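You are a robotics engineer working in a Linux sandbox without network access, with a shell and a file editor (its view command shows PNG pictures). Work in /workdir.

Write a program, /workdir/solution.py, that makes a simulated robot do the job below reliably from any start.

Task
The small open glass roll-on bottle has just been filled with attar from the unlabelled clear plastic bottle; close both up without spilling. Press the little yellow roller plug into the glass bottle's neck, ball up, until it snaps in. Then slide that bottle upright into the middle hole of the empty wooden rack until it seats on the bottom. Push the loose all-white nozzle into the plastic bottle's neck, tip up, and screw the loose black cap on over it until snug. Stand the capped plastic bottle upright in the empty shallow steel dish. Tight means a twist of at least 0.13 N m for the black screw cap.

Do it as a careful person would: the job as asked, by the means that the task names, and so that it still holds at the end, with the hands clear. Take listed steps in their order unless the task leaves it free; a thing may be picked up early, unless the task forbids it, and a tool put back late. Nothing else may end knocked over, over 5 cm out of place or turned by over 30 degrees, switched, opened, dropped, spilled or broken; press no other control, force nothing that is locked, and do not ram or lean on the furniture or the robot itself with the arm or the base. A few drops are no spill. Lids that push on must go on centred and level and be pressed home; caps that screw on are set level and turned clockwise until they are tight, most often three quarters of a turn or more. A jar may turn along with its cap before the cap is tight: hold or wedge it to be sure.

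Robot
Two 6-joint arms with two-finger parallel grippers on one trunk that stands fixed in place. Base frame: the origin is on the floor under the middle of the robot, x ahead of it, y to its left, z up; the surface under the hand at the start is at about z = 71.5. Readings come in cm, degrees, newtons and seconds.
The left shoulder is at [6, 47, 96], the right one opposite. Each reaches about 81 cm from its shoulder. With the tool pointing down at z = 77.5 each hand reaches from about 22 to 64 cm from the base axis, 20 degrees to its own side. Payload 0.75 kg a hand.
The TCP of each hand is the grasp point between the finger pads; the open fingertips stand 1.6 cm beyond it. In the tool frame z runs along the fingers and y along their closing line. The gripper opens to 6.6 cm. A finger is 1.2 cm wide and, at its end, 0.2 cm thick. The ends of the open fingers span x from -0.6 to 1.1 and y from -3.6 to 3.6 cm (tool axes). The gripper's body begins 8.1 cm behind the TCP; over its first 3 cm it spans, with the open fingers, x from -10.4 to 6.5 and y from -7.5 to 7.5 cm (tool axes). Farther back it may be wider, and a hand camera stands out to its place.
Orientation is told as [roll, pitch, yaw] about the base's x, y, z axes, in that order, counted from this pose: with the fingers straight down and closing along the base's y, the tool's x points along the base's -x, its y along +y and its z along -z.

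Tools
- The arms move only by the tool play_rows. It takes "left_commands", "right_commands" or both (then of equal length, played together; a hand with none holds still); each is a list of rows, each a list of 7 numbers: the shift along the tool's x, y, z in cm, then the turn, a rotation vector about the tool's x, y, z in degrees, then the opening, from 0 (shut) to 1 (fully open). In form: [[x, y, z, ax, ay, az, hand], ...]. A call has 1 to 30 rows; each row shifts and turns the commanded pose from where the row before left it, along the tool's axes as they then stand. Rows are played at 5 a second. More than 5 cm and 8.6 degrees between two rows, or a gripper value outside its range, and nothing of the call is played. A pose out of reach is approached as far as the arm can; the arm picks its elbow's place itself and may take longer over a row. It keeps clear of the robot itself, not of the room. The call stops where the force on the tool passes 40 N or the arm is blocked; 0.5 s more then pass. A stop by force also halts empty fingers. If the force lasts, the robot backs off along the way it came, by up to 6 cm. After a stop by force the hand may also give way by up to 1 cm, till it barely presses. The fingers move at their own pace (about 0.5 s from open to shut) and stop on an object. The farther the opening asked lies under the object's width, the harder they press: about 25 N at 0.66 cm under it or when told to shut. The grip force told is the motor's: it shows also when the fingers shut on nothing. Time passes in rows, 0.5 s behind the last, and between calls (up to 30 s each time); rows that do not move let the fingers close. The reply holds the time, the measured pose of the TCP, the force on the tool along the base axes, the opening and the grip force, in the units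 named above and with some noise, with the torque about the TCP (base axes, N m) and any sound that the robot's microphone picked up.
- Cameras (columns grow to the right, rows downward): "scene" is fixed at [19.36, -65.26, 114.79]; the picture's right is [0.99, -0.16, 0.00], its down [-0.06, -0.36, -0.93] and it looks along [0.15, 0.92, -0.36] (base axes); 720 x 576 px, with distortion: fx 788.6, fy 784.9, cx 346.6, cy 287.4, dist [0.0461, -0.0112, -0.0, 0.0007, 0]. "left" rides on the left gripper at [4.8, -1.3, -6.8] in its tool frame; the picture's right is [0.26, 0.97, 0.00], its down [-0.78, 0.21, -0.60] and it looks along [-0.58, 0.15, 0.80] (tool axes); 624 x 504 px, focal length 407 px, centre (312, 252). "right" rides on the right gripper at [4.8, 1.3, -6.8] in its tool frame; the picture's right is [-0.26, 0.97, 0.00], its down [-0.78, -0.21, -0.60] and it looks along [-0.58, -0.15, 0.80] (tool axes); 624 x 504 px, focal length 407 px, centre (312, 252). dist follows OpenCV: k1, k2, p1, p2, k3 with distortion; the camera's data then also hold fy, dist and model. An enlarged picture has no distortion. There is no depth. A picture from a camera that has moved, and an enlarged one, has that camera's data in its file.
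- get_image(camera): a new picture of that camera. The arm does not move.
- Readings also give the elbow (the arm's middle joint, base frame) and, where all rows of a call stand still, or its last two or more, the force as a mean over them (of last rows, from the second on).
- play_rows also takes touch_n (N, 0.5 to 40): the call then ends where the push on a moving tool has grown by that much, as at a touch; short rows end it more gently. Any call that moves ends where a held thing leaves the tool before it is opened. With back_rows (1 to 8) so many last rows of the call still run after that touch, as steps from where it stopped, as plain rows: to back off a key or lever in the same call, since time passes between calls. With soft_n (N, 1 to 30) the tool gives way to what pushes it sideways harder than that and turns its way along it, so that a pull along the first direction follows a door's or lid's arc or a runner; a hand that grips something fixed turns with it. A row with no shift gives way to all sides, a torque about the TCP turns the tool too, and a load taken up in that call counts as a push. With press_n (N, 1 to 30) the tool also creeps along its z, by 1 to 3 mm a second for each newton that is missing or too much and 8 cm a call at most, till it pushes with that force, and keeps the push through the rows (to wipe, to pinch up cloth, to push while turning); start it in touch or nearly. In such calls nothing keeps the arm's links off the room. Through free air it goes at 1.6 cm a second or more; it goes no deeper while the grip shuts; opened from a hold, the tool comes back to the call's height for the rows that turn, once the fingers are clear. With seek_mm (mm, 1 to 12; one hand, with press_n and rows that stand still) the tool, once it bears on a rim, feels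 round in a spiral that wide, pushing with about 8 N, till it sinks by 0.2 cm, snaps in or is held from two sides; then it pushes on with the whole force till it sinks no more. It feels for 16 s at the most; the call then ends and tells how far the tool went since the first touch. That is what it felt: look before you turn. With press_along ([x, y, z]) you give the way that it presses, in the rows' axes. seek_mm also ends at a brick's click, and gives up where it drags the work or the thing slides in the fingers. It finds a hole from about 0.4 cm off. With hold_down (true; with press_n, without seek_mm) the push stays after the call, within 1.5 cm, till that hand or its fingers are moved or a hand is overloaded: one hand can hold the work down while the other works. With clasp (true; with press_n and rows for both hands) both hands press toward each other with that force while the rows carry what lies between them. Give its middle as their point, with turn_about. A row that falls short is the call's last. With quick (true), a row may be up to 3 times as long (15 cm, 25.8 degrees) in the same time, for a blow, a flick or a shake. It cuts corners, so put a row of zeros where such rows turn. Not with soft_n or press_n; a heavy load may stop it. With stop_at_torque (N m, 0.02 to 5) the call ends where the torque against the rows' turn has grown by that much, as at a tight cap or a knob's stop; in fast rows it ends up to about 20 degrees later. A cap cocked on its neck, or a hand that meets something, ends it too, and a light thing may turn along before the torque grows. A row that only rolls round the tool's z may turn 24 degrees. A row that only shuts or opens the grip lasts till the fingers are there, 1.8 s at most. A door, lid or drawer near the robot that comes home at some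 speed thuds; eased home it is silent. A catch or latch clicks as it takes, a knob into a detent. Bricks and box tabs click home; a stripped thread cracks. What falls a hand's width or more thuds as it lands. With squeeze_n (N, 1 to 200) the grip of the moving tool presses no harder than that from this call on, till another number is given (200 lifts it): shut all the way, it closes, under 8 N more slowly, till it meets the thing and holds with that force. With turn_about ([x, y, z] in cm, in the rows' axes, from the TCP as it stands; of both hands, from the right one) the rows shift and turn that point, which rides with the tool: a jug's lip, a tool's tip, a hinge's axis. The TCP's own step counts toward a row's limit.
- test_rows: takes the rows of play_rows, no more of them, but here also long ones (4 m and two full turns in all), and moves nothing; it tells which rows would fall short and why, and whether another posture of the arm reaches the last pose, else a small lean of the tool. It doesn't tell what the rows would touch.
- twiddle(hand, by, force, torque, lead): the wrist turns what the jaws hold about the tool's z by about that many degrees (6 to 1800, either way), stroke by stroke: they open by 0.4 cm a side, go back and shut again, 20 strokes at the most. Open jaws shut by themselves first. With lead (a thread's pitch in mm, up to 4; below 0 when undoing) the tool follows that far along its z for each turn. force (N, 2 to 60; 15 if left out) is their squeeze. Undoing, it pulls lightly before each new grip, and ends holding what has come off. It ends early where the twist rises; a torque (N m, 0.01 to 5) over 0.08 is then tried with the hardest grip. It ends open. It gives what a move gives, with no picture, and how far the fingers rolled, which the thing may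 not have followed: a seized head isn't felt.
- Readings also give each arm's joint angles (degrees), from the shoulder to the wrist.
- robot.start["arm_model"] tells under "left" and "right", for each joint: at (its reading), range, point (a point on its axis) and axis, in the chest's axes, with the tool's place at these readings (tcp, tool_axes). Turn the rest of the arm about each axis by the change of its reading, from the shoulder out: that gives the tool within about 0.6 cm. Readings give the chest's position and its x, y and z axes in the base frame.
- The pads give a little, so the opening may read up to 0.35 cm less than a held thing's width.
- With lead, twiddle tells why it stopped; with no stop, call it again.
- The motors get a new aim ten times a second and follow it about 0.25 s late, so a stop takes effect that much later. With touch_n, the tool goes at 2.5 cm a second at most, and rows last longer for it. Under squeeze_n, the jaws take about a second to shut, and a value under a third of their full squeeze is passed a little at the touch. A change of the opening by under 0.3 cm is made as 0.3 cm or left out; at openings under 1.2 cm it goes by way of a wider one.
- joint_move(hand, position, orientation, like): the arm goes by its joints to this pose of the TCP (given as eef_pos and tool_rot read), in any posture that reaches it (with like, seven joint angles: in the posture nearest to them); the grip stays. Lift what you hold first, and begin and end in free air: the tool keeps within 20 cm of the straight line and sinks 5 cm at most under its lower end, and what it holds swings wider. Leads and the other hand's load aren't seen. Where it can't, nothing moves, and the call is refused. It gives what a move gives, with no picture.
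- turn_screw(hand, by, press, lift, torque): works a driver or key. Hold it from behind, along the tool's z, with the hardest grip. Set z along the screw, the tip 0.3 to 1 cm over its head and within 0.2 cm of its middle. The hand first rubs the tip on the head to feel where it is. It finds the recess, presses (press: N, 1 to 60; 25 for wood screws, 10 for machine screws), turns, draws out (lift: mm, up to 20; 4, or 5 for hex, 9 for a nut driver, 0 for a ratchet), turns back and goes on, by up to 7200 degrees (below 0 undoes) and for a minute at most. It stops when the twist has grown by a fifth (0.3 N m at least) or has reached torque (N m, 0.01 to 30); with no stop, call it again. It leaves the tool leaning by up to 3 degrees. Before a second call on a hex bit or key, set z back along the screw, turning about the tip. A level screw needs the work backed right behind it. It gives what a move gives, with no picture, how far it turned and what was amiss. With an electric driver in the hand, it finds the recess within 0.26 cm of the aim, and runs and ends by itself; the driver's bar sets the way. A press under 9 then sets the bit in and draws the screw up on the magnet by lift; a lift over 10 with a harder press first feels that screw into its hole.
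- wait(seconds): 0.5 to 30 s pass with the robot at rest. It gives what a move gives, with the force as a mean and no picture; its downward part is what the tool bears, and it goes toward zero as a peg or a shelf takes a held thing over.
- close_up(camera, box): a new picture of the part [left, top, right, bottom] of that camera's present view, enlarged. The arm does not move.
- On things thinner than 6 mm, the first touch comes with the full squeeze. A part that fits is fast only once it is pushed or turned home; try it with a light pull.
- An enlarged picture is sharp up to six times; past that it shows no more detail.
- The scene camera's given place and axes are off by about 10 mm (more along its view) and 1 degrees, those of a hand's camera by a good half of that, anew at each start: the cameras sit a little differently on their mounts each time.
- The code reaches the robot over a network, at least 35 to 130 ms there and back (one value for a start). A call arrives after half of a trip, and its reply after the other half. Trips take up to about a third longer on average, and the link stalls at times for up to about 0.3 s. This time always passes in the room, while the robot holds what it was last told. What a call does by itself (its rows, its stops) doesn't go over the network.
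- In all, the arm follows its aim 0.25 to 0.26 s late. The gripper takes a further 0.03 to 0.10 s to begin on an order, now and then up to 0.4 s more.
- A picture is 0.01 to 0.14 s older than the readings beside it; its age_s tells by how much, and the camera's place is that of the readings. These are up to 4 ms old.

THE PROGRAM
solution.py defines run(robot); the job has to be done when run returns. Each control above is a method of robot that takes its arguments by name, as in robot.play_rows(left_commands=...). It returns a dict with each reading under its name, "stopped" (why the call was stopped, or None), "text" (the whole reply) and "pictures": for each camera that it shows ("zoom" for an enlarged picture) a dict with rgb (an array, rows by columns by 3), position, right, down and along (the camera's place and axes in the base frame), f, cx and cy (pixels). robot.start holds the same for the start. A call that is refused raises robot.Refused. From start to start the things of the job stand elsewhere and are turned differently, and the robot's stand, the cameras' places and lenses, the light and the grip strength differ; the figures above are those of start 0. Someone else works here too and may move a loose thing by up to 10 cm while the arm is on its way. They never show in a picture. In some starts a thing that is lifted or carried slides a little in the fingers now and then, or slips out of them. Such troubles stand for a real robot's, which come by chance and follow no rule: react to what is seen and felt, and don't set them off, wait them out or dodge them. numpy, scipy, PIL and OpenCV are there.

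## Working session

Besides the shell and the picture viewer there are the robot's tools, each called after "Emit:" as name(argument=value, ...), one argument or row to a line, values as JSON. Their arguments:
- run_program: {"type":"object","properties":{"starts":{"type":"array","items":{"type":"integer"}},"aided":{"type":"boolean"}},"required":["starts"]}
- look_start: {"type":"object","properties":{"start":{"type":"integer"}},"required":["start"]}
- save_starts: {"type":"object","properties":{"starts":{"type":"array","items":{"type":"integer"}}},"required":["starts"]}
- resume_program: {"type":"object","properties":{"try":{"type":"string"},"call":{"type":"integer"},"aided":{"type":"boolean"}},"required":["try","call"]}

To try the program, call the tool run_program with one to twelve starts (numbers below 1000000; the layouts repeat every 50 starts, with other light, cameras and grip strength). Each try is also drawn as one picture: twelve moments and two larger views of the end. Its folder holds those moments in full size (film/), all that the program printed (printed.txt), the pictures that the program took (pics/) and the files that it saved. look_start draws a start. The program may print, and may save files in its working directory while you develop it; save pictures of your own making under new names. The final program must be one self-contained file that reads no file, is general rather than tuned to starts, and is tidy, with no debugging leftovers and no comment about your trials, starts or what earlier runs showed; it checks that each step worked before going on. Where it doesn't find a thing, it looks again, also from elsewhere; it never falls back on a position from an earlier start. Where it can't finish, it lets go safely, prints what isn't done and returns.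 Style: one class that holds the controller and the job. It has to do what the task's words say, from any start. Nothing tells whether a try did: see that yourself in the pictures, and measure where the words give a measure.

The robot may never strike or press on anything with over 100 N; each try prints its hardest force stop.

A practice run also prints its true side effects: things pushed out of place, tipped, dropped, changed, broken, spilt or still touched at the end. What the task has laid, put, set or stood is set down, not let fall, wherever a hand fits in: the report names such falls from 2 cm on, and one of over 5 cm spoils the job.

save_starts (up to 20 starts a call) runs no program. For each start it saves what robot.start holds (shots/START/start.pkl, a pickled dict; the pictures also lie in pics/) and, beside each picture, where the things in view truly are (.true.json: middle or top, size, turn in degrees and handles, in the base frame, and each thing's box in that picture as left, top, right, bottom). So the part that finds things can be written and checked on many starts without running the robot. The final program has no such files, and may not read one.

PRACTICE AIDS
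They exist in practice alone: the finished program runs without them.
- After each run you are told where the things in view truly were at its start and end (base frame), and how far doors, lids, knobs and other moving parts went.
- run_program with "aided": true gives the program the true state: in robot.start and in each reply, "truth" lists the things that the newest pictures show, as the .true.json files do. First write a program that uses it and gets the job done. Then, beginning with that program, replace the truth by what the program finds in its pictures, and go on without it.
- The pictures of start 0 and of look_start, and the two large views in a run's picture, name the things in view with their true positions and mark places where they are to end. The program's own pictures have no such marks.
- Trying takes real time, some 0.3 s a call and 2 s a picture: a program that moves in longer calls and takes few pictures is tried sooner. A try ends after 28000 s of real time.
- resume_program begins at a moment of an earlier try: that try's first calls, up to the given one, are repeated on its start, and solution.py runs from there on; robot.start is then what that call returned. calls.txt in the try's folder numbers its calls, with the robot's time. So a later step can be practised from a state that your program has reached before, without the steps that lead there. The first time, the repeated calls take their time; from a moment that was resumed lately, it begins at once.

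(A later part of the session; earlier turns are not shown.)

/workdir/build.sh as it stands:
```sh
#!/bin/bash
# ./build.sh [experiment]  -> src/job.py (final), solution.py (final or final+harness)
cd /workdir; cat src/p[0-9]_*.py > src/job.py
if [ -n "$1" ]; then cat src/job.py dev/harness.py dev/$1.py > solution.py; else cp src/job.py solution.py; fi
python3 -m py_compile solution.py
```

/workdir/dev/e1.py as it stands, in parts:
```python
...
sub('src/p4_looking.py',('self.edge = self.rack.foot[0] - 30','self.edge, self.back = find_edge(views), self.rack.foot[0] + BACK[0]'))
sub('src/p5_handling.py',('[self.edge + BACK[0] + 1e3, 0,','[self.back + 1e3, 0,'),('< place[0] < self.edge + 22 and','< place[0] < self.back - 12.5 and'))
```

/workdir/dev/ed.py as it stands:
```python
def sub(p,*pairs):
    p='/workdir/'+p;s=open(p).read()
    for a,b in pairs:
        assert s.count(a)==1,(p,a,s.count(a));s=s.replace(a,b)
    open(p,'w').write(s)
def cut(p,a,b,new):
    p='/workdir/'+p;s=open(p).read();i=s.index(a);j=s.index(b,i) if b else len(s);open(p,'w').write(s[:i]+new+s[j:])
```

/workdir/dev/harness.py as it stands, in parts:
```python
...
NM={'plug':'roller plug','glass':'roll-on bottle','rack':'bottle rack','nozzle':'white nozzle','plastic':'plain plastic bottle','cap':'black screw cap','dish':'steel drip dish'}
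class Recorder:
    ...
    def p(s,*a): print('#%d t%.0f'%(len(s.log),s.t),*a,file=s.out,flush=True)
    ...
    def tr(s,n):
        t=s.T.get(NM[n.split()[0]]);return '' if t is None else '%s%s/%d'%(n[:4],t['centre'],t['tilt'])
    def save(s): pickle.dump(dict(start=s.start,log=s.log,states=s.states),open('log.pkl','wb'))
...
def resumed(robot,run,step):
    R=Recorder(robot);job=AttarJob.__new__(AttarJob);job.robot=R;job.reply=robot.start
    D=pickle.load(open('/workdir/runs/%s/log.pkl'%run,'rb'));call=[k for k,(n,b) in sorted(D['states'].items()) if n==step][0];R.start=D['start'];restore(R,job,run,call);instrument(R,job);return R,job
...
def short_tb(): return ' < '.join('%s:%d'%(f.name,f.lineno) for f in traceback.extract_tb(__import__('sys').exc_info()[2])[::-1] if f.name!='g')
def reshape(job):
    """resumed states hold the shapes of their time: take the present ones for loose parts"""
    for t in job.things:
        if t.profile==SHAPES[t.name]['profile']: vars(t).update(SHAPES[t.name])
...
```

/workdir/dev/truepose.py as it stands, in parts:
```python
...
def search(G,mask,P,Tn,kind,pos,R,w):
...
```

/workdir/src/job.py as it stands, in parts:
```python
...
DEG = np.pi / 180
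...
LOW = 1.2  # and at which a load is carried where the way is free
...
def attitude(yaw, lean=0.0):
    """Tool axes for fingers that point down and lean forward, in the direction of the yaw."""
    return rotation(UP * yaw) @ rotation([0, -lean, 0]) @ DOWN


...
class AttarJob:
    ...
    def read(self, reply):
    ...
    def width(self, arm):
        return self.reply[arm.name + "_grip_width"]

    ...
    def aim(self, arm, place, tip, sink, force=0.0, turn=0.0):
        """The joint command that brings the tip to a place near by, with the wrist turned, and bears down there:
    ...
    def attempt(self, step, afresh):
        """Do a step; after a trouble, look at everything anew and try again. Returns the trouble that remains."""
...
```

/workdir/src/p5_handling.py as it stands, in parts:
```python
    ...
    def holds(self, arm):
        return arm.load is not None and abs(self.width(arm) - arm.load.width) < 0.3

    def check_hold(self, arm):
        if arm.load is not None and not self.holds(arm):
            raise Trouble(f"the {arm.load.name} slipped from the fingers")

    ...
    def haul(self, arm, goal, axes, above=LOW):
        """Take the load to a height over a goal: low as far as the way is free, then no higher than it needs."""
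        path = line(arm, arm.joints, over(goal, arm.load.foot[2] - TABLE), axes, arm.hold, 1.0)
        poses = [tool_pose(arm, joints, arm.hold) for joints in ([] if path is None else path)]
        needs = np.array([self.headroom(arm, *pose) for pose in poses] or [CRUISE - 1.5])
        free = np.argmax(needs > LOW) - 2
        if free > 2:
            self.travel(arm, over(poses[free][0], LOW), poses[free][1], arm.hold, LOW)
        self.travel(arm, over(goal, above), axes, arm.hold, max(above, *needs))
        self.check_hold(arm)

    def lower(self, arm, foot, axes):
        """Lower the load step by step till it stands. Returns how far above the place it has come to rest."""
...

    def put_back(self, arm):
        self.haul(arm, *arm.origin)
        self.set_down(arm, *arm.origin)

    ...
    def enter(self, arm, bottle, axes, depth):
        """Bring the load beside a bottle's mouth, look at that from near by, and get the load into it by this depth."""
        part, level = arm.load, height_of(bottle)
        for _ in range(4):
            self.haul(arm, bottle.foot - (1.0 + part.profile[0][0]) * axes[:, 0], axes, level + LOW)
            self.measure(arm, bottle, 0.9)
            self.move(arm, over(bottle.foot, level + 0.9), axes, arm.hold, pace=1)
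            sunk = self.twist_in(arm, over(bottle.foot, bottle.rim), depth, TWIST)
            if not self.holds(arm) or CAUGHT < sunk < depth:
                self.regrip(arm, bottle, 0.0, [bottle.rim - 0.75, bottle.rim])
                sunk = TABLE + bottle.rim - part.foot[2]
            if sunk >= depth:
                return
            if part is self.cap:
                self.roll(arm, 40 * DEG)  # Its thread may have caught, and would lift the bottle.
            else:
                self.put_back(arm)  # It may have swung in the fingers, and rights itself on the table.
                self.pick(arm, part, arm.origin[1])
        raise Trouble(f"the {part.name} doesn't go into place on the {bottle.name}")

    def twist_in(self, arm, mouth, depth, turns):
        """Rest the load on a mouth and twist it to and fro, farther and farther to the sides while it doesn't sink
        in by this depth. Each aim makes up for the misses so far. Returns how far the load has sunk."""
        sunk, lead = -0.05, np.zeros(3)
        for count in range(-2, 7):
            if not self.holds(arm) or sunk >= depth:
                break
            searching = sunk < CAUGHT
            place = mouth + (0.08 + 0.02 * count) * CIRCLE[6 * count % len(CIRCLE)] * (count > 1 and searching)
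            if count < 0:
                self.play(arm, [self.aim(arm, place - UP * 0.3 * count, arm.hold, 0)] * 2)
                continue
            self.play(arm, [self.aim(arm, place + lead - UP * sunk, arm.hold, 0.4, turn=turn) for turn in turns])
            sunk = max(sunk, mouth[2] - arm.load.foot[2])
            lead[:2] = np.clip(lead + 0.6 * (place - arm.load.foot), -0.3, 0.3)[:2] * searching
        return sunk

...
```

```bash
cd /workdir; cat > dev/wid.py <<'EOF'
import sys,glob,re
from collections import Counter,defaultdict
C=defaultdict(Counter)
for b in sys.argv[1:]:
  for f in sorted(glob.glob('/workdir/runs/%s_*/o.txt'%b)):
    for l in open(f):
        m=re.search(r'(/take|play twist_in|play press_in) .*hold.* (nozz|plug|cap|glas|plas)\[.*?\]/(\d+) w(\S+)',l)
        if m: C[m.group(2),m.group(1)][float(m.group(4))]+=1
        if 'SLID' in l: print(f.split('/')[-2],l[:150].strip())
for k in sorted(C): print(k,sorted(C[k].items()))
EOF
python3 dev/wid.py 054 055 056 057 066 067
cat > solution.py <<'EOF'
def run(robot):
    print({k:v for k,v in robot.start.items() if k in('left_eef_pos','left_grip_width')},[(t['centre'],t['tilt'],t['foot_top_z']) for t in robot.start['truth'] if 'nozzle' in t['name']])
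EOF
```

```text
054_start335 #312 t386 !!SLID cap 0.30 [29.85 -2.56 81.05] hold[-0.13 -0.    2.88] cap[30.5, -2.4, 82.3]/1 w2.43 F[0.8, 0.6, 7.8] Mz-0.09
055_start363 #416 t505 !!SLID nozzle 0.24 [30.09 -1.71 79.95] hold[ 0.29 -0.    3.07] nozz[30.7, -1.5, 80.9]/3 w0.50 F[-10.1, 21.8, 0.5] Mz-0.01
056_start384 #173 t211 !!SLID glass -0.20 [41.15 11.51 75.65] hold[0.32 0.   5.72] glas[41.7, 11.4, 78.8]/0 w1.67 F[-1.4, 1.0, -9.6] Mz-0.04
056_start387 #398 t492 !!SLID plastic -0.88 [40.82 -2.49 72.8 ] hold[ 2.73 -0.   10.41] plas[40.5, -2.7, 76.5]/0 w2.48 F[-13.2, -14.5, 0.8] Mz-0.03
056_start387 #400 t495 !!SLID plastic -0.41 [49.79 -5.78 74.73] hold[ 2.73 -0.   10.41] plas[49.5, -6.1, 78.0]/0 w2.45 F[-18.6, -15.8, -0.3] Mz-0.06
057_start410 #264 t320 !!SLID nozzle -0.21 [28.55 -0.16 80.64] hold[0.36 0.   3.01] nozz[28.4, -0.4, 81.6]/8 w0.52 F[-2.3, 4.0, 6.2] Mz-0.04
057_start440 #171 t220 !!SLID glass -0.31 [43.33  6.03 73.01] hold[0.34 0.   5.62] glas[42.9, 6.1, 76.1]/1 w1.66 F[-0.6, 0.5, 3.7] Mz0.01
057_start449 #258 t300 !!SLID nozzle -0.22 [29.08  2.1  80.44] hold[0.46 0.   3.02] nozz[28.5, 2.2, 81.4]/16 w0.48 F[-2.5, 4.9, 4.7] Mz-0.03
057_start449 #259 t303 !!SLID nozzle 0.30 [29.01  2.19 80.04] hold[0.46 0.   3.02] nozz[28.5, 2.1, 81.0]/2 w0.52 F[-5.7, 10.2, 1.9] Mz-0.02
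('cap', '/take') [(2.39, 1), (2.4, 6), (2.41, 7), (2.42, 4), (2.43, 4), (2.44, 9), (2.45, 5), (2.46, 7), (2.47, 4), (2.48, 10), (2.49, 3), (2.5, 5), (2.51, 8), (2.52, 11), (2.53, 1), (2.58, 1)]
('cap', 'play twist_in') [(2.39, 13), (2.4, 27), (2.41, 31), (2.42, 39), (2.43, 6), (2.44, 8), (2.45, 16), (2.46, 6), (2.48, 15), (2.49, 3), (2.5, 10), (2.51, 24), (2.52, 15), (2.54, 1), (2.58, 2)]
('glas', '/take') [(1.66, 1), (1.67, 1), (1.68, 7), (1.69, 2), (1.7, 9), (1.71, 4), (1.72, 10), (1.73, 7), (1.74, 7), (1.75, 2), (1.76, 1)]
('glas', 'play twist_in') [(1.66, 4), (1.67, 9), (1.68, 18), (1.69, 12), (1.7, 40), (1.71, 12), (1.72, 31), (1.73, 33), (1.74, 20), (1.75, 9), (1.76, 4)]
('nozz', '/take') [(0.51, 2), (0.52, 9), (0.53, 12), (0.54, 12), (0.55, 12), (0.56, 3)]
('nozz', 'play press_in') [(0.49, 5), (0.5, 3), (0.51, 7), (0.52, 18), (0.53, 43), (0.54, 23), (0.55, 14), (0.56, 3)]
('nozz', 'play twist_in') [(0.43, 1), (0.48, 3), (0.49, 1), (0.5, 3), (0.51, 8), (0.52, 33), (0.53, 63), (0.54, 41), (0.55, 25), (0.56, 8)]
('plas', '/take') [(2.0, 9), (2.01, 7), (2.02, 7), (2.03, 5), (2.04, 9), (2.05, 3), (2.06, 1), (2.07, 1), (2.39, 1), (2.4, 5), (2.41, 9), (2.42, 4), (2.43, 4), (2.44, 7), (2.45, 1), (2.46, 7), (2.47, 1), (2.48, 13), (2.49, 7), (2.5, 5), (2.51, 10), (2.52, 10), (2.53, 1)]
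('plug', '/take') [(0.84, 4), (0.85, 6), (0.86, 17), (0.87, 10), (0.88, 5), (0.89, 3)]
('plug', 'play press_in') [(0.83, 1), (0.84, 6), (0.85, 7), (0.86, 32), (0.87, 27), (0.88, 22), (0.89, 7)]
('plug', 'play twist_in') [(0.84, 13), (0.85, 14), (0.86, 56), (0.87, 42), (0.88, 25), (0.89, 13)]
```

Emit:
resume_program(
  try="059_start1109",
  call=416,
  aided=true,
)

```text
start 1109: the program ran to its end; ended at 497 s after 0 calls; force stops 0; side effects: musk bottle/nozzle is still touched; picture: runs/069_start1109/film.png
truly, at the start (base frame, cm): roller plug middle [43.0, 6.0, 72.3], turned -90.0 degrees; roll-on bottle middle [30.9, -7.5, 74.8], turned 120.0 degrees; third rack hole top [53.0, 6.0, 72.3], turned -90.0 degrees; plain plastic bottle middle [35.1, -1.5, 76.1], turned -76.0 degrees; steel drip dish middle [48.9, -13.4, 72.4], turned 172.0 degrees; black screw cap middle [38.0, -16.0, 72.8], turned -90.0 degrees; white nozzle middle [38.0, 10.0, 72.6], turned -90.0 degrees; tester card middle [58.0, -19.0, 71.5], turned -95.0 degrees; bottle rack middle [53.0, 6.0, 73.0], turned -90.0 degrees; felt pen middle [56.4, 21.1, 71.9], turned 8.0 degrees; small glass beaker middle [59.0, -33.0, 74.4], turned -90.0 degrees
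truly, at the end (base frame, cm): roller plug middle [53.0, 6.0, 78.9], turned 95.0 degrees; roll-on bottle middle [53.0, 6.0, 75.6], turned 138.0 degrees; third rack hole top [53.0, 6.0, 72.3], turned -90.0 degrees; plain plastic bottle middle [32.7, 0.4, 76.1], turned -73.0 degrees; steel drip dish middle [48.9, -13.4, 72.4], turned 172.0 degrees; white nozzle middle [38.2, 10.1, 72.6], turned -90.0 degrees; bottle rack middle [53.0, 6.0, 73.0], turned -90.0 degrees; felt pen middle [56.4, 21.1, 71.9], turned 8.0 degrees; black screw cap middle [38.0, -16.0, 72.8], turned -90.0 degrees; syringe plunger middle [63.4, 20.4, 72.4], slid to -0.0 (shut 0.0, open 5.8); syringe middle [63.5, 22.2, 72.4], turned -96.0 degrees; tester card middle [36.0, -55.0, 71.5], turned -90.0 degrees; tester card middle [58.0, -19.0, 71.5], turned -95.0 degrees; gold cap middle [55.0, 45.2, 73.0], turned -90.0 degrees; small glass beaker middle [59.0, -33.0, 74.4], turned -90.0 degrees; steel cap dish middle [57.5, 46.0, 72.3], turned -90.0 degrees
truly, parts that move: syringe plunger slides from 0 (shut) to 58 (open) mm: -0 at the start, -0 to -0 on the way, -0 at the end; atomiser button slides from 0 (shut) to 6 (open) mm: -0 at the start, -0 to -0 on the way, -0 at the end
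{'left_eef_pos': [38.51, 9.64, 74.33], 'left_grip_width': 0.54} [([38.2, 10.1, 72.6], 1, [71.5, 73.7])]
```

Emit:
resume_program(
  try="059_start1109",
  call=421,
  aided=true,
)

```text
start 1109: the program ran to its end; ended at 504 s after 0 calls; force stops 0; side effects: musk bottle/nozzle is still touched; picture: runs/070_start1109/film.png
truly, at the start (base frame, cm): roller plug middle [43.0, 6.0, 72.3], turned -90.0 degrees; roll-on bottle middle [30.9, -7.5, 74.8], turned 120.0 degrees; third rack hole top [53.0, 6.0, 72.3], turned -90.0 degrees; plain plastic bottle middle [35.1, -1.5, 76.1], turned -76.0 degrees; steel drip dish middle [48.9, -13.4, 72.4], turned 172.0 degrees; black screw cap middle [38.0, -16.0, 72.8], turned -90.0 degrees; white nozzle middle [38.0, 10.0, 72.6], turned -90.0 degrees; tester card middle [58.0, -19.0, 71.5], turned -95.0 degrees; bottle rack middle [53.0, 6.0, 73.0], turned -90.0 degrees; felt pen middle [56.4, 21.1, 71.9], turned 8.0 degrees; small glass beaker middle [59.0, -33.0, 74.4], turned -90.0 degrees
truly, at the end (base frame, cm): roller plug middle [53.0, 6.0, 78.9], turned 95.0 degrees; roll-on bottle middle [53.0, 6.0, 75.6], turned 138.0 degrees; plain plastic bottle middle [32.7, 0.4, 76.1], turned -73.0 degrees; steel drip dish middle [48.9, -13.4, 72.4], turned 172.0 degrees; white nozzle middle [33.6, -1.6, 83.0], turned -101.0 degrees; black screw cap middle [38.0, -16.0, 72.8], turned -90.0 degrees; bottle rack middle [53.0, 6.0, 73.0], turned -90.0 degrees; tester card middle [36.0, -55.0, 71.5], turned -90.0 degrees; tester card middle [58.0, -19.0, 71.5], turned -95.0 degrees; felt pen middle [56.4, 21.1, 71.9], turned 8.0 degrees; syringe plunger middle [63.4, 20.4, 72.4],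 slid to -0.0 (shut 0.0, open 5.8); small glass beaker middle [59.0, -33.0, 74.4], turned -90.0 degrees; syringe middle [63.5, 22.2, 72.4], turned -96.0 degrees; sponge middle [61.0, -44.5, 72.8]
truly, parts that move: syringe plunger slides from 0 (shut) to 58 (open) mm: -0 at the start, -0 to -0 on the way, -0 at the end
{'left_eef_pos': [34.0, -2.04, 84.65], 'left_grip_width': 0.54} [([33.6, -1.6, 83.0], 1, [81.9, 84.1])]
```

```bash
cd /workdir/dev; python3 - <<'EOF'
from ed import sub
sub('src/p5_handling.py',
("""    def check_hold(self, arm):""","""    def dangles(self, arm):
        \"\"\"Whether the nozzle has slid down to the thin end of its tip, where a push would swing it.\"\"\"
        return arm.load is self.nozzle and self.width(arm) < self.nozzle.width - 0.06

    def check_hold(self, arm):"""),
("""            if not self.holds(arm) or sunk >= depth:
                break""","""            if not self.holds(arm) or self.dangles(arm) or sunk >= depth:
                break"""),
("""        free = np.argmax(needs > LOW) - 2
""","""        free, held = np.argmax(needs > LOW) - 2, self.holds(arm)
"""),
("""max(above, *needs))
        self.check_hold(arm)
""","""max(above, *needs))
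        if held:
            self.check_hold(arm)
"""),
("""    def put_back(self, arm):
""","""    def put_back(self, arm):
        \"\"\"Stand the load where it was taken, also if it has shifted in the fingers.\"\"\"
"""),
("# It may have swung in the fingers, and rights itself on the table.","# It may have slid or swung in the fingers, and rights itself on the table."))
EOF
cat > x_h.py <<'EOF'
def run(robot):
    R,job=resumed(robot,'067_start1109','fit_nozzle');reshape(job);a=job.left;n=job.nozzle
    a.load,a.hold,a.origin,a.opening=n,np.array([.46,0,3.02]),(np.array([38.23,9.77,71.5]),attitude(-49*DEG)),0.0
    job.plastic.foot=np.array([32.9,.1,71.5]);job.read(robot.start);job.right.command=job.right.joints+job.right.lag;job.right.opening=4.1
    a.command=job.aim(a,n.foot,a.hold,0.4);R.p('state',n.foot,job.width(a),job.dangles(a),R.tr('nozzle'),R.tr('plastic'))
    try:
        job.put_back(a);R.p('back',R.tr('nozzle'),R.tr('plastic'));job.attempt(job.fit_nozzle,False);R.p('END',*[R.tr(n) for n in NM])
    except Exception as e: R.p('FAIL',repr(e),short_tb());print(repr(e))
    finally: R.save()
EOF
cd ..; ./build.sh x_h
```

```text
(no output)
```

Emit:
resume_program(
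  try="059_start1109",
  call=426,
  aided=true,
)

```text
start 1109: the program ran to its end; ended at 570 s after 56 calls; force stops 0; side effects: none; picture: runs/071_start1109/film.png
truly, at the start (base frame, cm): roller plug middle [43.0, 6.0, 72.3], turned -90.0 degrees; roll-on bottle middle [30.9, -7.5, 74.8], turned 120.0 degrees; third rack hole top [53.0, 6.0, 72.3], turned -90.0 degrees; plain plastic bottle middle [35.1, -1.5, 76.1], turned -76.0 degrees; steel drip dish middle [48.9, -13.4, 72.4], turned 172.0 degrees; black screw cap middle [38.0, -16.0, 72.8], turned -90.0 degrees; white nozzle middle [38.0, 10.0, 72.6], turned -90.0 degrees; tester card middle [58.0, -19.0, 71.5], turned -95.0 degrees; bottle rack middle [53.0, 6.0, 73.0], turned -90.0 degrees; felt pen middle [56.4, 21.1, 71.9], turned 8.0 degrees; small glass beaker middle [59.0, -33.0, 74.4], turned -90.0 degrees
truly, at the end (base frame, cm): roller plug middle [53.0, 6.0, 78.9], turned 95.0 degrees; roll-on bottle middle [53.0, 6.0, 75.6], turned 138.0 degrees; plain plastic bottle middle [32.7, 0.3, 76.1], turned -72.0 degrees; steel drip dish middle [48.9, -13.4, 72.4], turned 172.0 degrees; white nozzle middle [32.7, 0.3, 80.7], turned -97.0 degrees; black screw cap middle [38.0, -16.0, 72.8], turned -90.0 degrees; bottle rack middle [53.0, 6.0, 73.0], turned -90.0 degrees; tester card middle [36.0, -55.0, 71.5], turned -90.0 degrees; felt pen middle [56.4, 21.1, 71.9], turned 8.0 degrees; tester card middle [58.0, -19.0, 71.5], turned -95.0 degrees; syringe plunger middle [63.4, 20.4, 72.4], slid to -0.0 (shut 0.0, open 5.8); syringe middle [63.5, 22.2, 72.4], turned -96.0 degrees; small glass beaker middle [59.0, -33.0, 74.4], turned -90.0 degrees; sponge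 middle [61.0, -44.5, 72.8]
truly, parts that move: syringe plunger slides from 0 (shut) to 58 (open) mm: -0 at the start, -0 to -0 on the way, -0 at the end
```

```bash
cd /workdir; cut -c1-170 runs/071_start1109/o.txt | grep -v "settle" | head -60
```

```text
#234 t0 state [32.86  0.12 80.63] 0.52 False nozz[38.0, 10.0, 72.6]/0 plas[35.1, -1.5, 76.1]/0
#234 t0 haul left [38.23  9.77 71.5 ] yaw-49/lean0
#235 t512 !!SLID nozzle 9.12 [32.76  0.29 81.4 ] hold[0.46 0.   3.02] nozz[32.6, 0.5, 82.5]/2 w0.52 F[0.3, 0.7, -8.1] Mz0.00
#235 t512 !!MOVED plastic [35.1 -1.5 76.1] plas[32.7, 0.4, 76.1]/0 [ 27.96 -42.13  96.12] [32.83  0.17 82.74]
#237 t516 set_down left [38.23  9.77 71.5 ] yaw-49/lean0
#238 t517     play lower [38.12  9.77 72.62] hold[0.46 0.   3.02] nozz[38.0, 10.0, 73.7]/3 w0.52 F[-3.7, 4.5, 3.0] Mz-0.02
#239 t518     play lower [37.97  9.97 72.17] hold[0.46 0.   3.02] nozz[37.8, 10.2, 73.2]/2 w0.52 F[-5.7, 8.0, 4.1] Mz-0.00
#240 t519     play lower [38.    9.97 71.69] hold[0.46 0.   3.02] nozz[37.8, 10.1, 72.8]/2 w0.52 F[-5.0, 5.7, 5.0] Mz0.04
#241 t520     play lower [38.04  9.91 71.51] hold[0.46 0.   3.02] nozz[37.8, 10.1, 72.6]/2 w0.52 F[-6.1, 8.0, 7.7] Mz0.03
#242 t521     play ease [38.02  9.97 71.51] hold[0.46 0.   3.02] nozz[37.8, 10.2, 72.6]/1 w0.52 F[-2.1, 2.1, -1.9] Mz0.02
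#244 t524   /release  [37.99  9.93 74.82]  w2.54 F[3.4, -5.2, -8.9] Mz0.02
#244 t524 back nozz[37.8, 10.2, 72.6]/0 plas[32.7, 0.4, 76.1]/0
#244 t524 fit_nozzle
#244 t524 stand_up nozzle
#244 t524 pick left nozzle yaw-49/lean0
#250 t529    measure nozzle [38.08  9.86 71.5 ] moved [ 0.05 -0.    0.  ] fit 0.68 share 1.00 nozz[37.8, 10.2, 72.6]/0
#253 t532    measure nozzle [38.07  9.89 71.5 ] moved [-0.01  0.03  0.  ] fit 0.74 share 1.00 nozz[37.8, 10.2, 72.6]/0
#268 t543    measure nozzle [38.06  9.92 71.5 ] moved [-0.01  0.04  0.  ] fit 0.71 share 1.00 nozz[37.8, 10.2, 72.6]/0
#271 t546     play take [38.12  9.93 72.81]  w1.33 F[-5.9, 10.5, 7.2] Mz0.02
#272 t547     play ease [38.13  9.91 72.81]  w1.33 F[-6.0, 9.8, -1.7] Mz0.01
#274 t549   /take  [38.02  9.89 71.5 ] hold[0.43 0.   3.03] nozz[37.8, 10.1, 72.6]/1 w0.52 F[-0.7, -0.5, -0.8] Mz-0.05
#274 t549 enter left plastic bottle yaw-60/lean0 0.35
#274 t549 haul left [33.86 -1.57 71.5 ] yaw-60/lean0 10.35
#280 t557    measure plastic bottle [32.89  0.11 71.5 ] moved [-0.01  0.01  0.  ] fit 0.83 share 1.00 plas[32.7, 0.4, 76.1]/0
#282 t559     play twist_in [32.91  0.14 81.35] hold[0.43 0.   3.03] nozz[32.8, 0.3, 82.5]/2 w0.52 F[3.0, -6.5, 4.9] Mz-0.03
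#283 t560     play twist_in [32.92  0.11 81.12] hold[0.43 0.   3.03] nozz[32.8, 0.3, 82.2]/2 w0.52 F[0.8, 2.3, 5.4] Mz0.00
#284 t563     play twist_in [32.8   0.26 80.24] hold[0.43 0.   3.03] nozz[32.7, 0.4, 81.4]/3 w0.52 F[-6.7, 10.7, 2.8] Mz-0.03
#285 t564     play press_in [32.81  0.21 79.69] hold[0.43 0.   3.03] nozz[32.7, 0.4, 80.8]/2 w0.52 F[3.9, -5.2, 8.4] Mz0.02
#286 t565     play press_in [32.84  0.18 79.66] hold[0.43 0.   3.03] nozz[32.7, 0.3, 80.8]/1 w0.52 F[0.9, 0.1, 17.9] Mz-0.00
#287 t566    TEXT None heard: snap
#287 t566     play press_in [32.85  0.17 79.56] hold[0.43 0.   3.03] nozz[32.7, 0.4, 80.7]/0 w0.52 F[-8.2, 15.4, 19.5] Mz0.03
#288 t567     play ease [32.86  0.15 79.55] hold[0.43 0.   3.03] nozz[32.7, 0.3, 80.7]/0 w0.52 F[7.5, -14.1, 0.4] Mz-0.02
#290 t570   /release  [32.86  0.07 82.74]  w2.54 F[-2.6, 2.9, -8.7] Mz0.03
#290 t570 END plug[53.0, 6.0, 78.9]/0 glas[53.0, 6.0, 75.6]/0 rack[53.0, 6.0, 73.0]/0 nozz[32.7, 0.3, 80.7]/0 plas[32.7, 0.3, 76.1]/0 cap[38.0, -16.0, 72.8]/0 dish[48.9, 
```

Emit:
resume_program(
  try="059_start1109",
  call=427,
  aided=true,
)

```text
start 1109: the program ran to its end; ended at 571 s after 55 calls; force stops 0; side effects: none; picture: runs/072_start1109/film.png
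truly, at the start (base frame, cm): roller plug middle [43.0, 6.0, 72.3], turned -90.0 degrees; roll-on bottle middle [30.9, -7.5, 74.8], turned 120.0 degrees; third rack hole top [53.0, 6.0, 72.3], turned -90.0 degrees; plain plastic bottle middle [35.1, -1.5, 76.1], turned -76.0 degrees; steel drip dish middle [48.9, -13.4, 72.4], turned 172.0 degrees; black screw cap middle [38.0, -16.0, 72.8], turned -90.0 degrees; white nozzle middle [38.0, 10.0, 72.6], turned -90.0 degrees; tester card middle [58.0, -19.0, 71.5], turned -95.0 degrees; bottle rack middle [53.0, 6.0, 73.0], turned -90.0 degrees; felt pen middle [56.4, 21.1, 71.9], turned 8.0 degrees; small glass beaker middle [59.0, -33.0, 74.4], turned -90.0 degrees
truly, at the end (base frame, cm): roller plug middle [53.0, 6.0, 78.9], turned 95.0 degrees; roll-on bottle middle [53.0, 6.0, 75.6], turned 138.0 degrees; third rack hole top [53.0, 6.0, 72.3], turned -90.0 degrees; plain plastic bottle middle [32.7, 0.6, 76.1], turned -71.0 degrees; steel drip dish middle [48.9, -13.4, 72.4], turned 172.0 degrees; white nozzle middle [32.7, 0.6, 80.7], turned -97.0 degrees; black screw cap middle [38.0, -16.0, 72.8], turned -90.0 degrees; bottle rack middle [53.0, 6.0, 73.0], turned -90.0 degrees; tester card middle [36.0, -55.0, 71.5], turned -90.0 degrees; felt pen middle [56.4, 21.1, 71.9], turned 8.0 degrees; tester card middle [58.0, -19.0, 71.5], turned -95.0 degrees; syringe plunger middle [63.4, 20.4, 72.4], slid to -0.0 (shut 0.0, open 5.8); syringe middle [63.5, 22.2, 72.4], turned -96.0 degrees; small glass beaker middle [59.0, -33.0, 74.4], turned -90.0 degrees; sponge middle [61.0, -44.5, 72.8]
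truly, parts that move: syringe plunger slides from 0 (shut) to 58 (open) mm: -0 at the start, -0 to -0 on the way, -0 at the end; atomiser button slides from 0 (shut) to 6 (open) mm: -0 at the start, -0 to -0 on the way, -0 at the end
```

```bash
cd /workdir; cut -c1-170 runs/072_start1109/o.txt | grep -v "settle" | grep -E "state|SLID|MOVED|lower|back|twist_in|snap|END|TROUB"
```

```text
#234 t0 state [32.87  0.05 81.05] 0.41 True nozz[38.0, 10.0, 72.6]/0 plas[35.1, -1.5, 76.1]/0
#235 t515 !!SLID nozzle 9.04 [32.74  0.37 81.11] hold[0.46 0.   3.02] nozz[32.6, 0.5, 81.8]/6 w0.41 F[0.1, 1.4, -8.6] Mz0.01
#235 t515 !!MOVED plastic [35.1 -1.5 76.1] plas[32.7, 0.4, 76.1]/0 [ 27.96 -42.13  96.13] [32.81  0.24 82.45]
#239 t521     play lower [38.    9.9  72.17] hold[0.46 0.   3.02] nozz[37.8, 10.1, 72.8]/7 w0.41 F[-7.7, 7.9, 3.8] Mz0.01
#240 t522     play lower [38.06  9.88 71.96] hold[0.46 0.   3.02] nozz[37.9, 10.1, 72.6]/3 w0.41 F[-6.1, 6.1, 8.2] Mz0.05
#241 t523     play lower [38.09  9.83 71.94] hold[0.46 0.   3.02] nozz[37.9, 10.1, 72.6]/1 w0.41 F[-7.6, 8.0, 8.8] Mz0.06
#242 t524     play lower [38.14  9.8  71.93] hold[0.46 0.   3.02] nozz[37.9, 10.0, 72.6]/0 w0.41 F[-3.3, 4.0, 13.6] Mz0.07
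#245 t527 back nozz[37.9, 10.0, 72.6]/0 plas[32.7, 0.3, 76.1]/0
#281 t561     play twist_in [32.96  0.07 81.4 ] hold[0.48 0.   3.02] nozz[32.8, 0.3, 82.5]/0 w0.54 F[-0.4, 2.4, 2.9] Mz0.02
#282 t562     play twist_in [32.91  0.16 81.09] hold[0.48 0.   3.02] nozz[32.8, 0.3, 82.2]/0 w0.54 F[-2.4, 5.8, 3.7] Mz-0.02
#283 t565     play twist_in [32.81  0.23 80.25] hold[0.48 0.   3.02] nozz[32.7, 0.4, 81.3]/3 w0.54 F[-11.3, 22.9, 0.6] Mz0.03
#286 t568    TEXT None heard: snap
#289 t571 END plug[53.0, 6.0, 78.9]/0 glas[53.0, 6.0, 75.6]/0 rack[53.0, 6.0, 73.0]/0 nozz[32.7, 0.6, 80.7]/0 plas[32.7, 0.6, 76.1]/0 cap[38.0, -16.0, 72.8]/0 dish[48.9, 
```

```bash
cd /workdir; ./build.sh; cp solution.py dev/final_v2.py; diff dev/final_v1.py solution.py; awk 'length>120' solution.py | wc -l; python3 -c "import ast;ast.parse(open('solution.py').read())"; grep -nE "open\(|truth|pickle|print\(" solution.py
```

```text
1108a1109,1112
>     def dangles(self, arm):
>         """Whether the nozzle has slid down to the thin end of its tip, where a push would swing it."""
>         return arm.load is self.nozzle and self.width(arm) < self.nozzle.width - 0.06
> 
1127c1131
<         free = np.argmax(needs > LOW) - 2
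---
>         free, held = np.argmax(needs > LOW) - 2, self.holds(arm)
1131c1135,1136
<         self.check_hold(arm)
---
>         if held:
>             self.check_hold(arm)
1150a1156,1160
>     def put_back(self, arm):
>         """Stand the load where it was taken, also if it has shifted in the fingers."""
>         self.haul(arm, *arm.origin)
>         self.set_down(arm, *arm.origin)
> 
1224a1235,1237
>             else:
>                 self.put_back(arm)  # It may have slid or swung in the fingers, and rights itself on the table.
>                 self.pick(arm, part, arm.origin[1])
1232c1245
<             if not self.holds(arm) or sunk >= depth:
---
>             if not self.holds(arm) or self.dangles(arm) or sunk >= depth:
1412,1413c1425
<                 self.haul(arm, *arm.origin)
<                 self.set_down(arm, *arm.origin)
---
>                 self.put_back(arm)
0
1442:                print(f"Trouble: {trouble}.")
1452:                print("Not done:", ", ".join(text for _, text in steps[number:]) + ".")
1458:                print(f"The hands may not be clear: {error}.")
```

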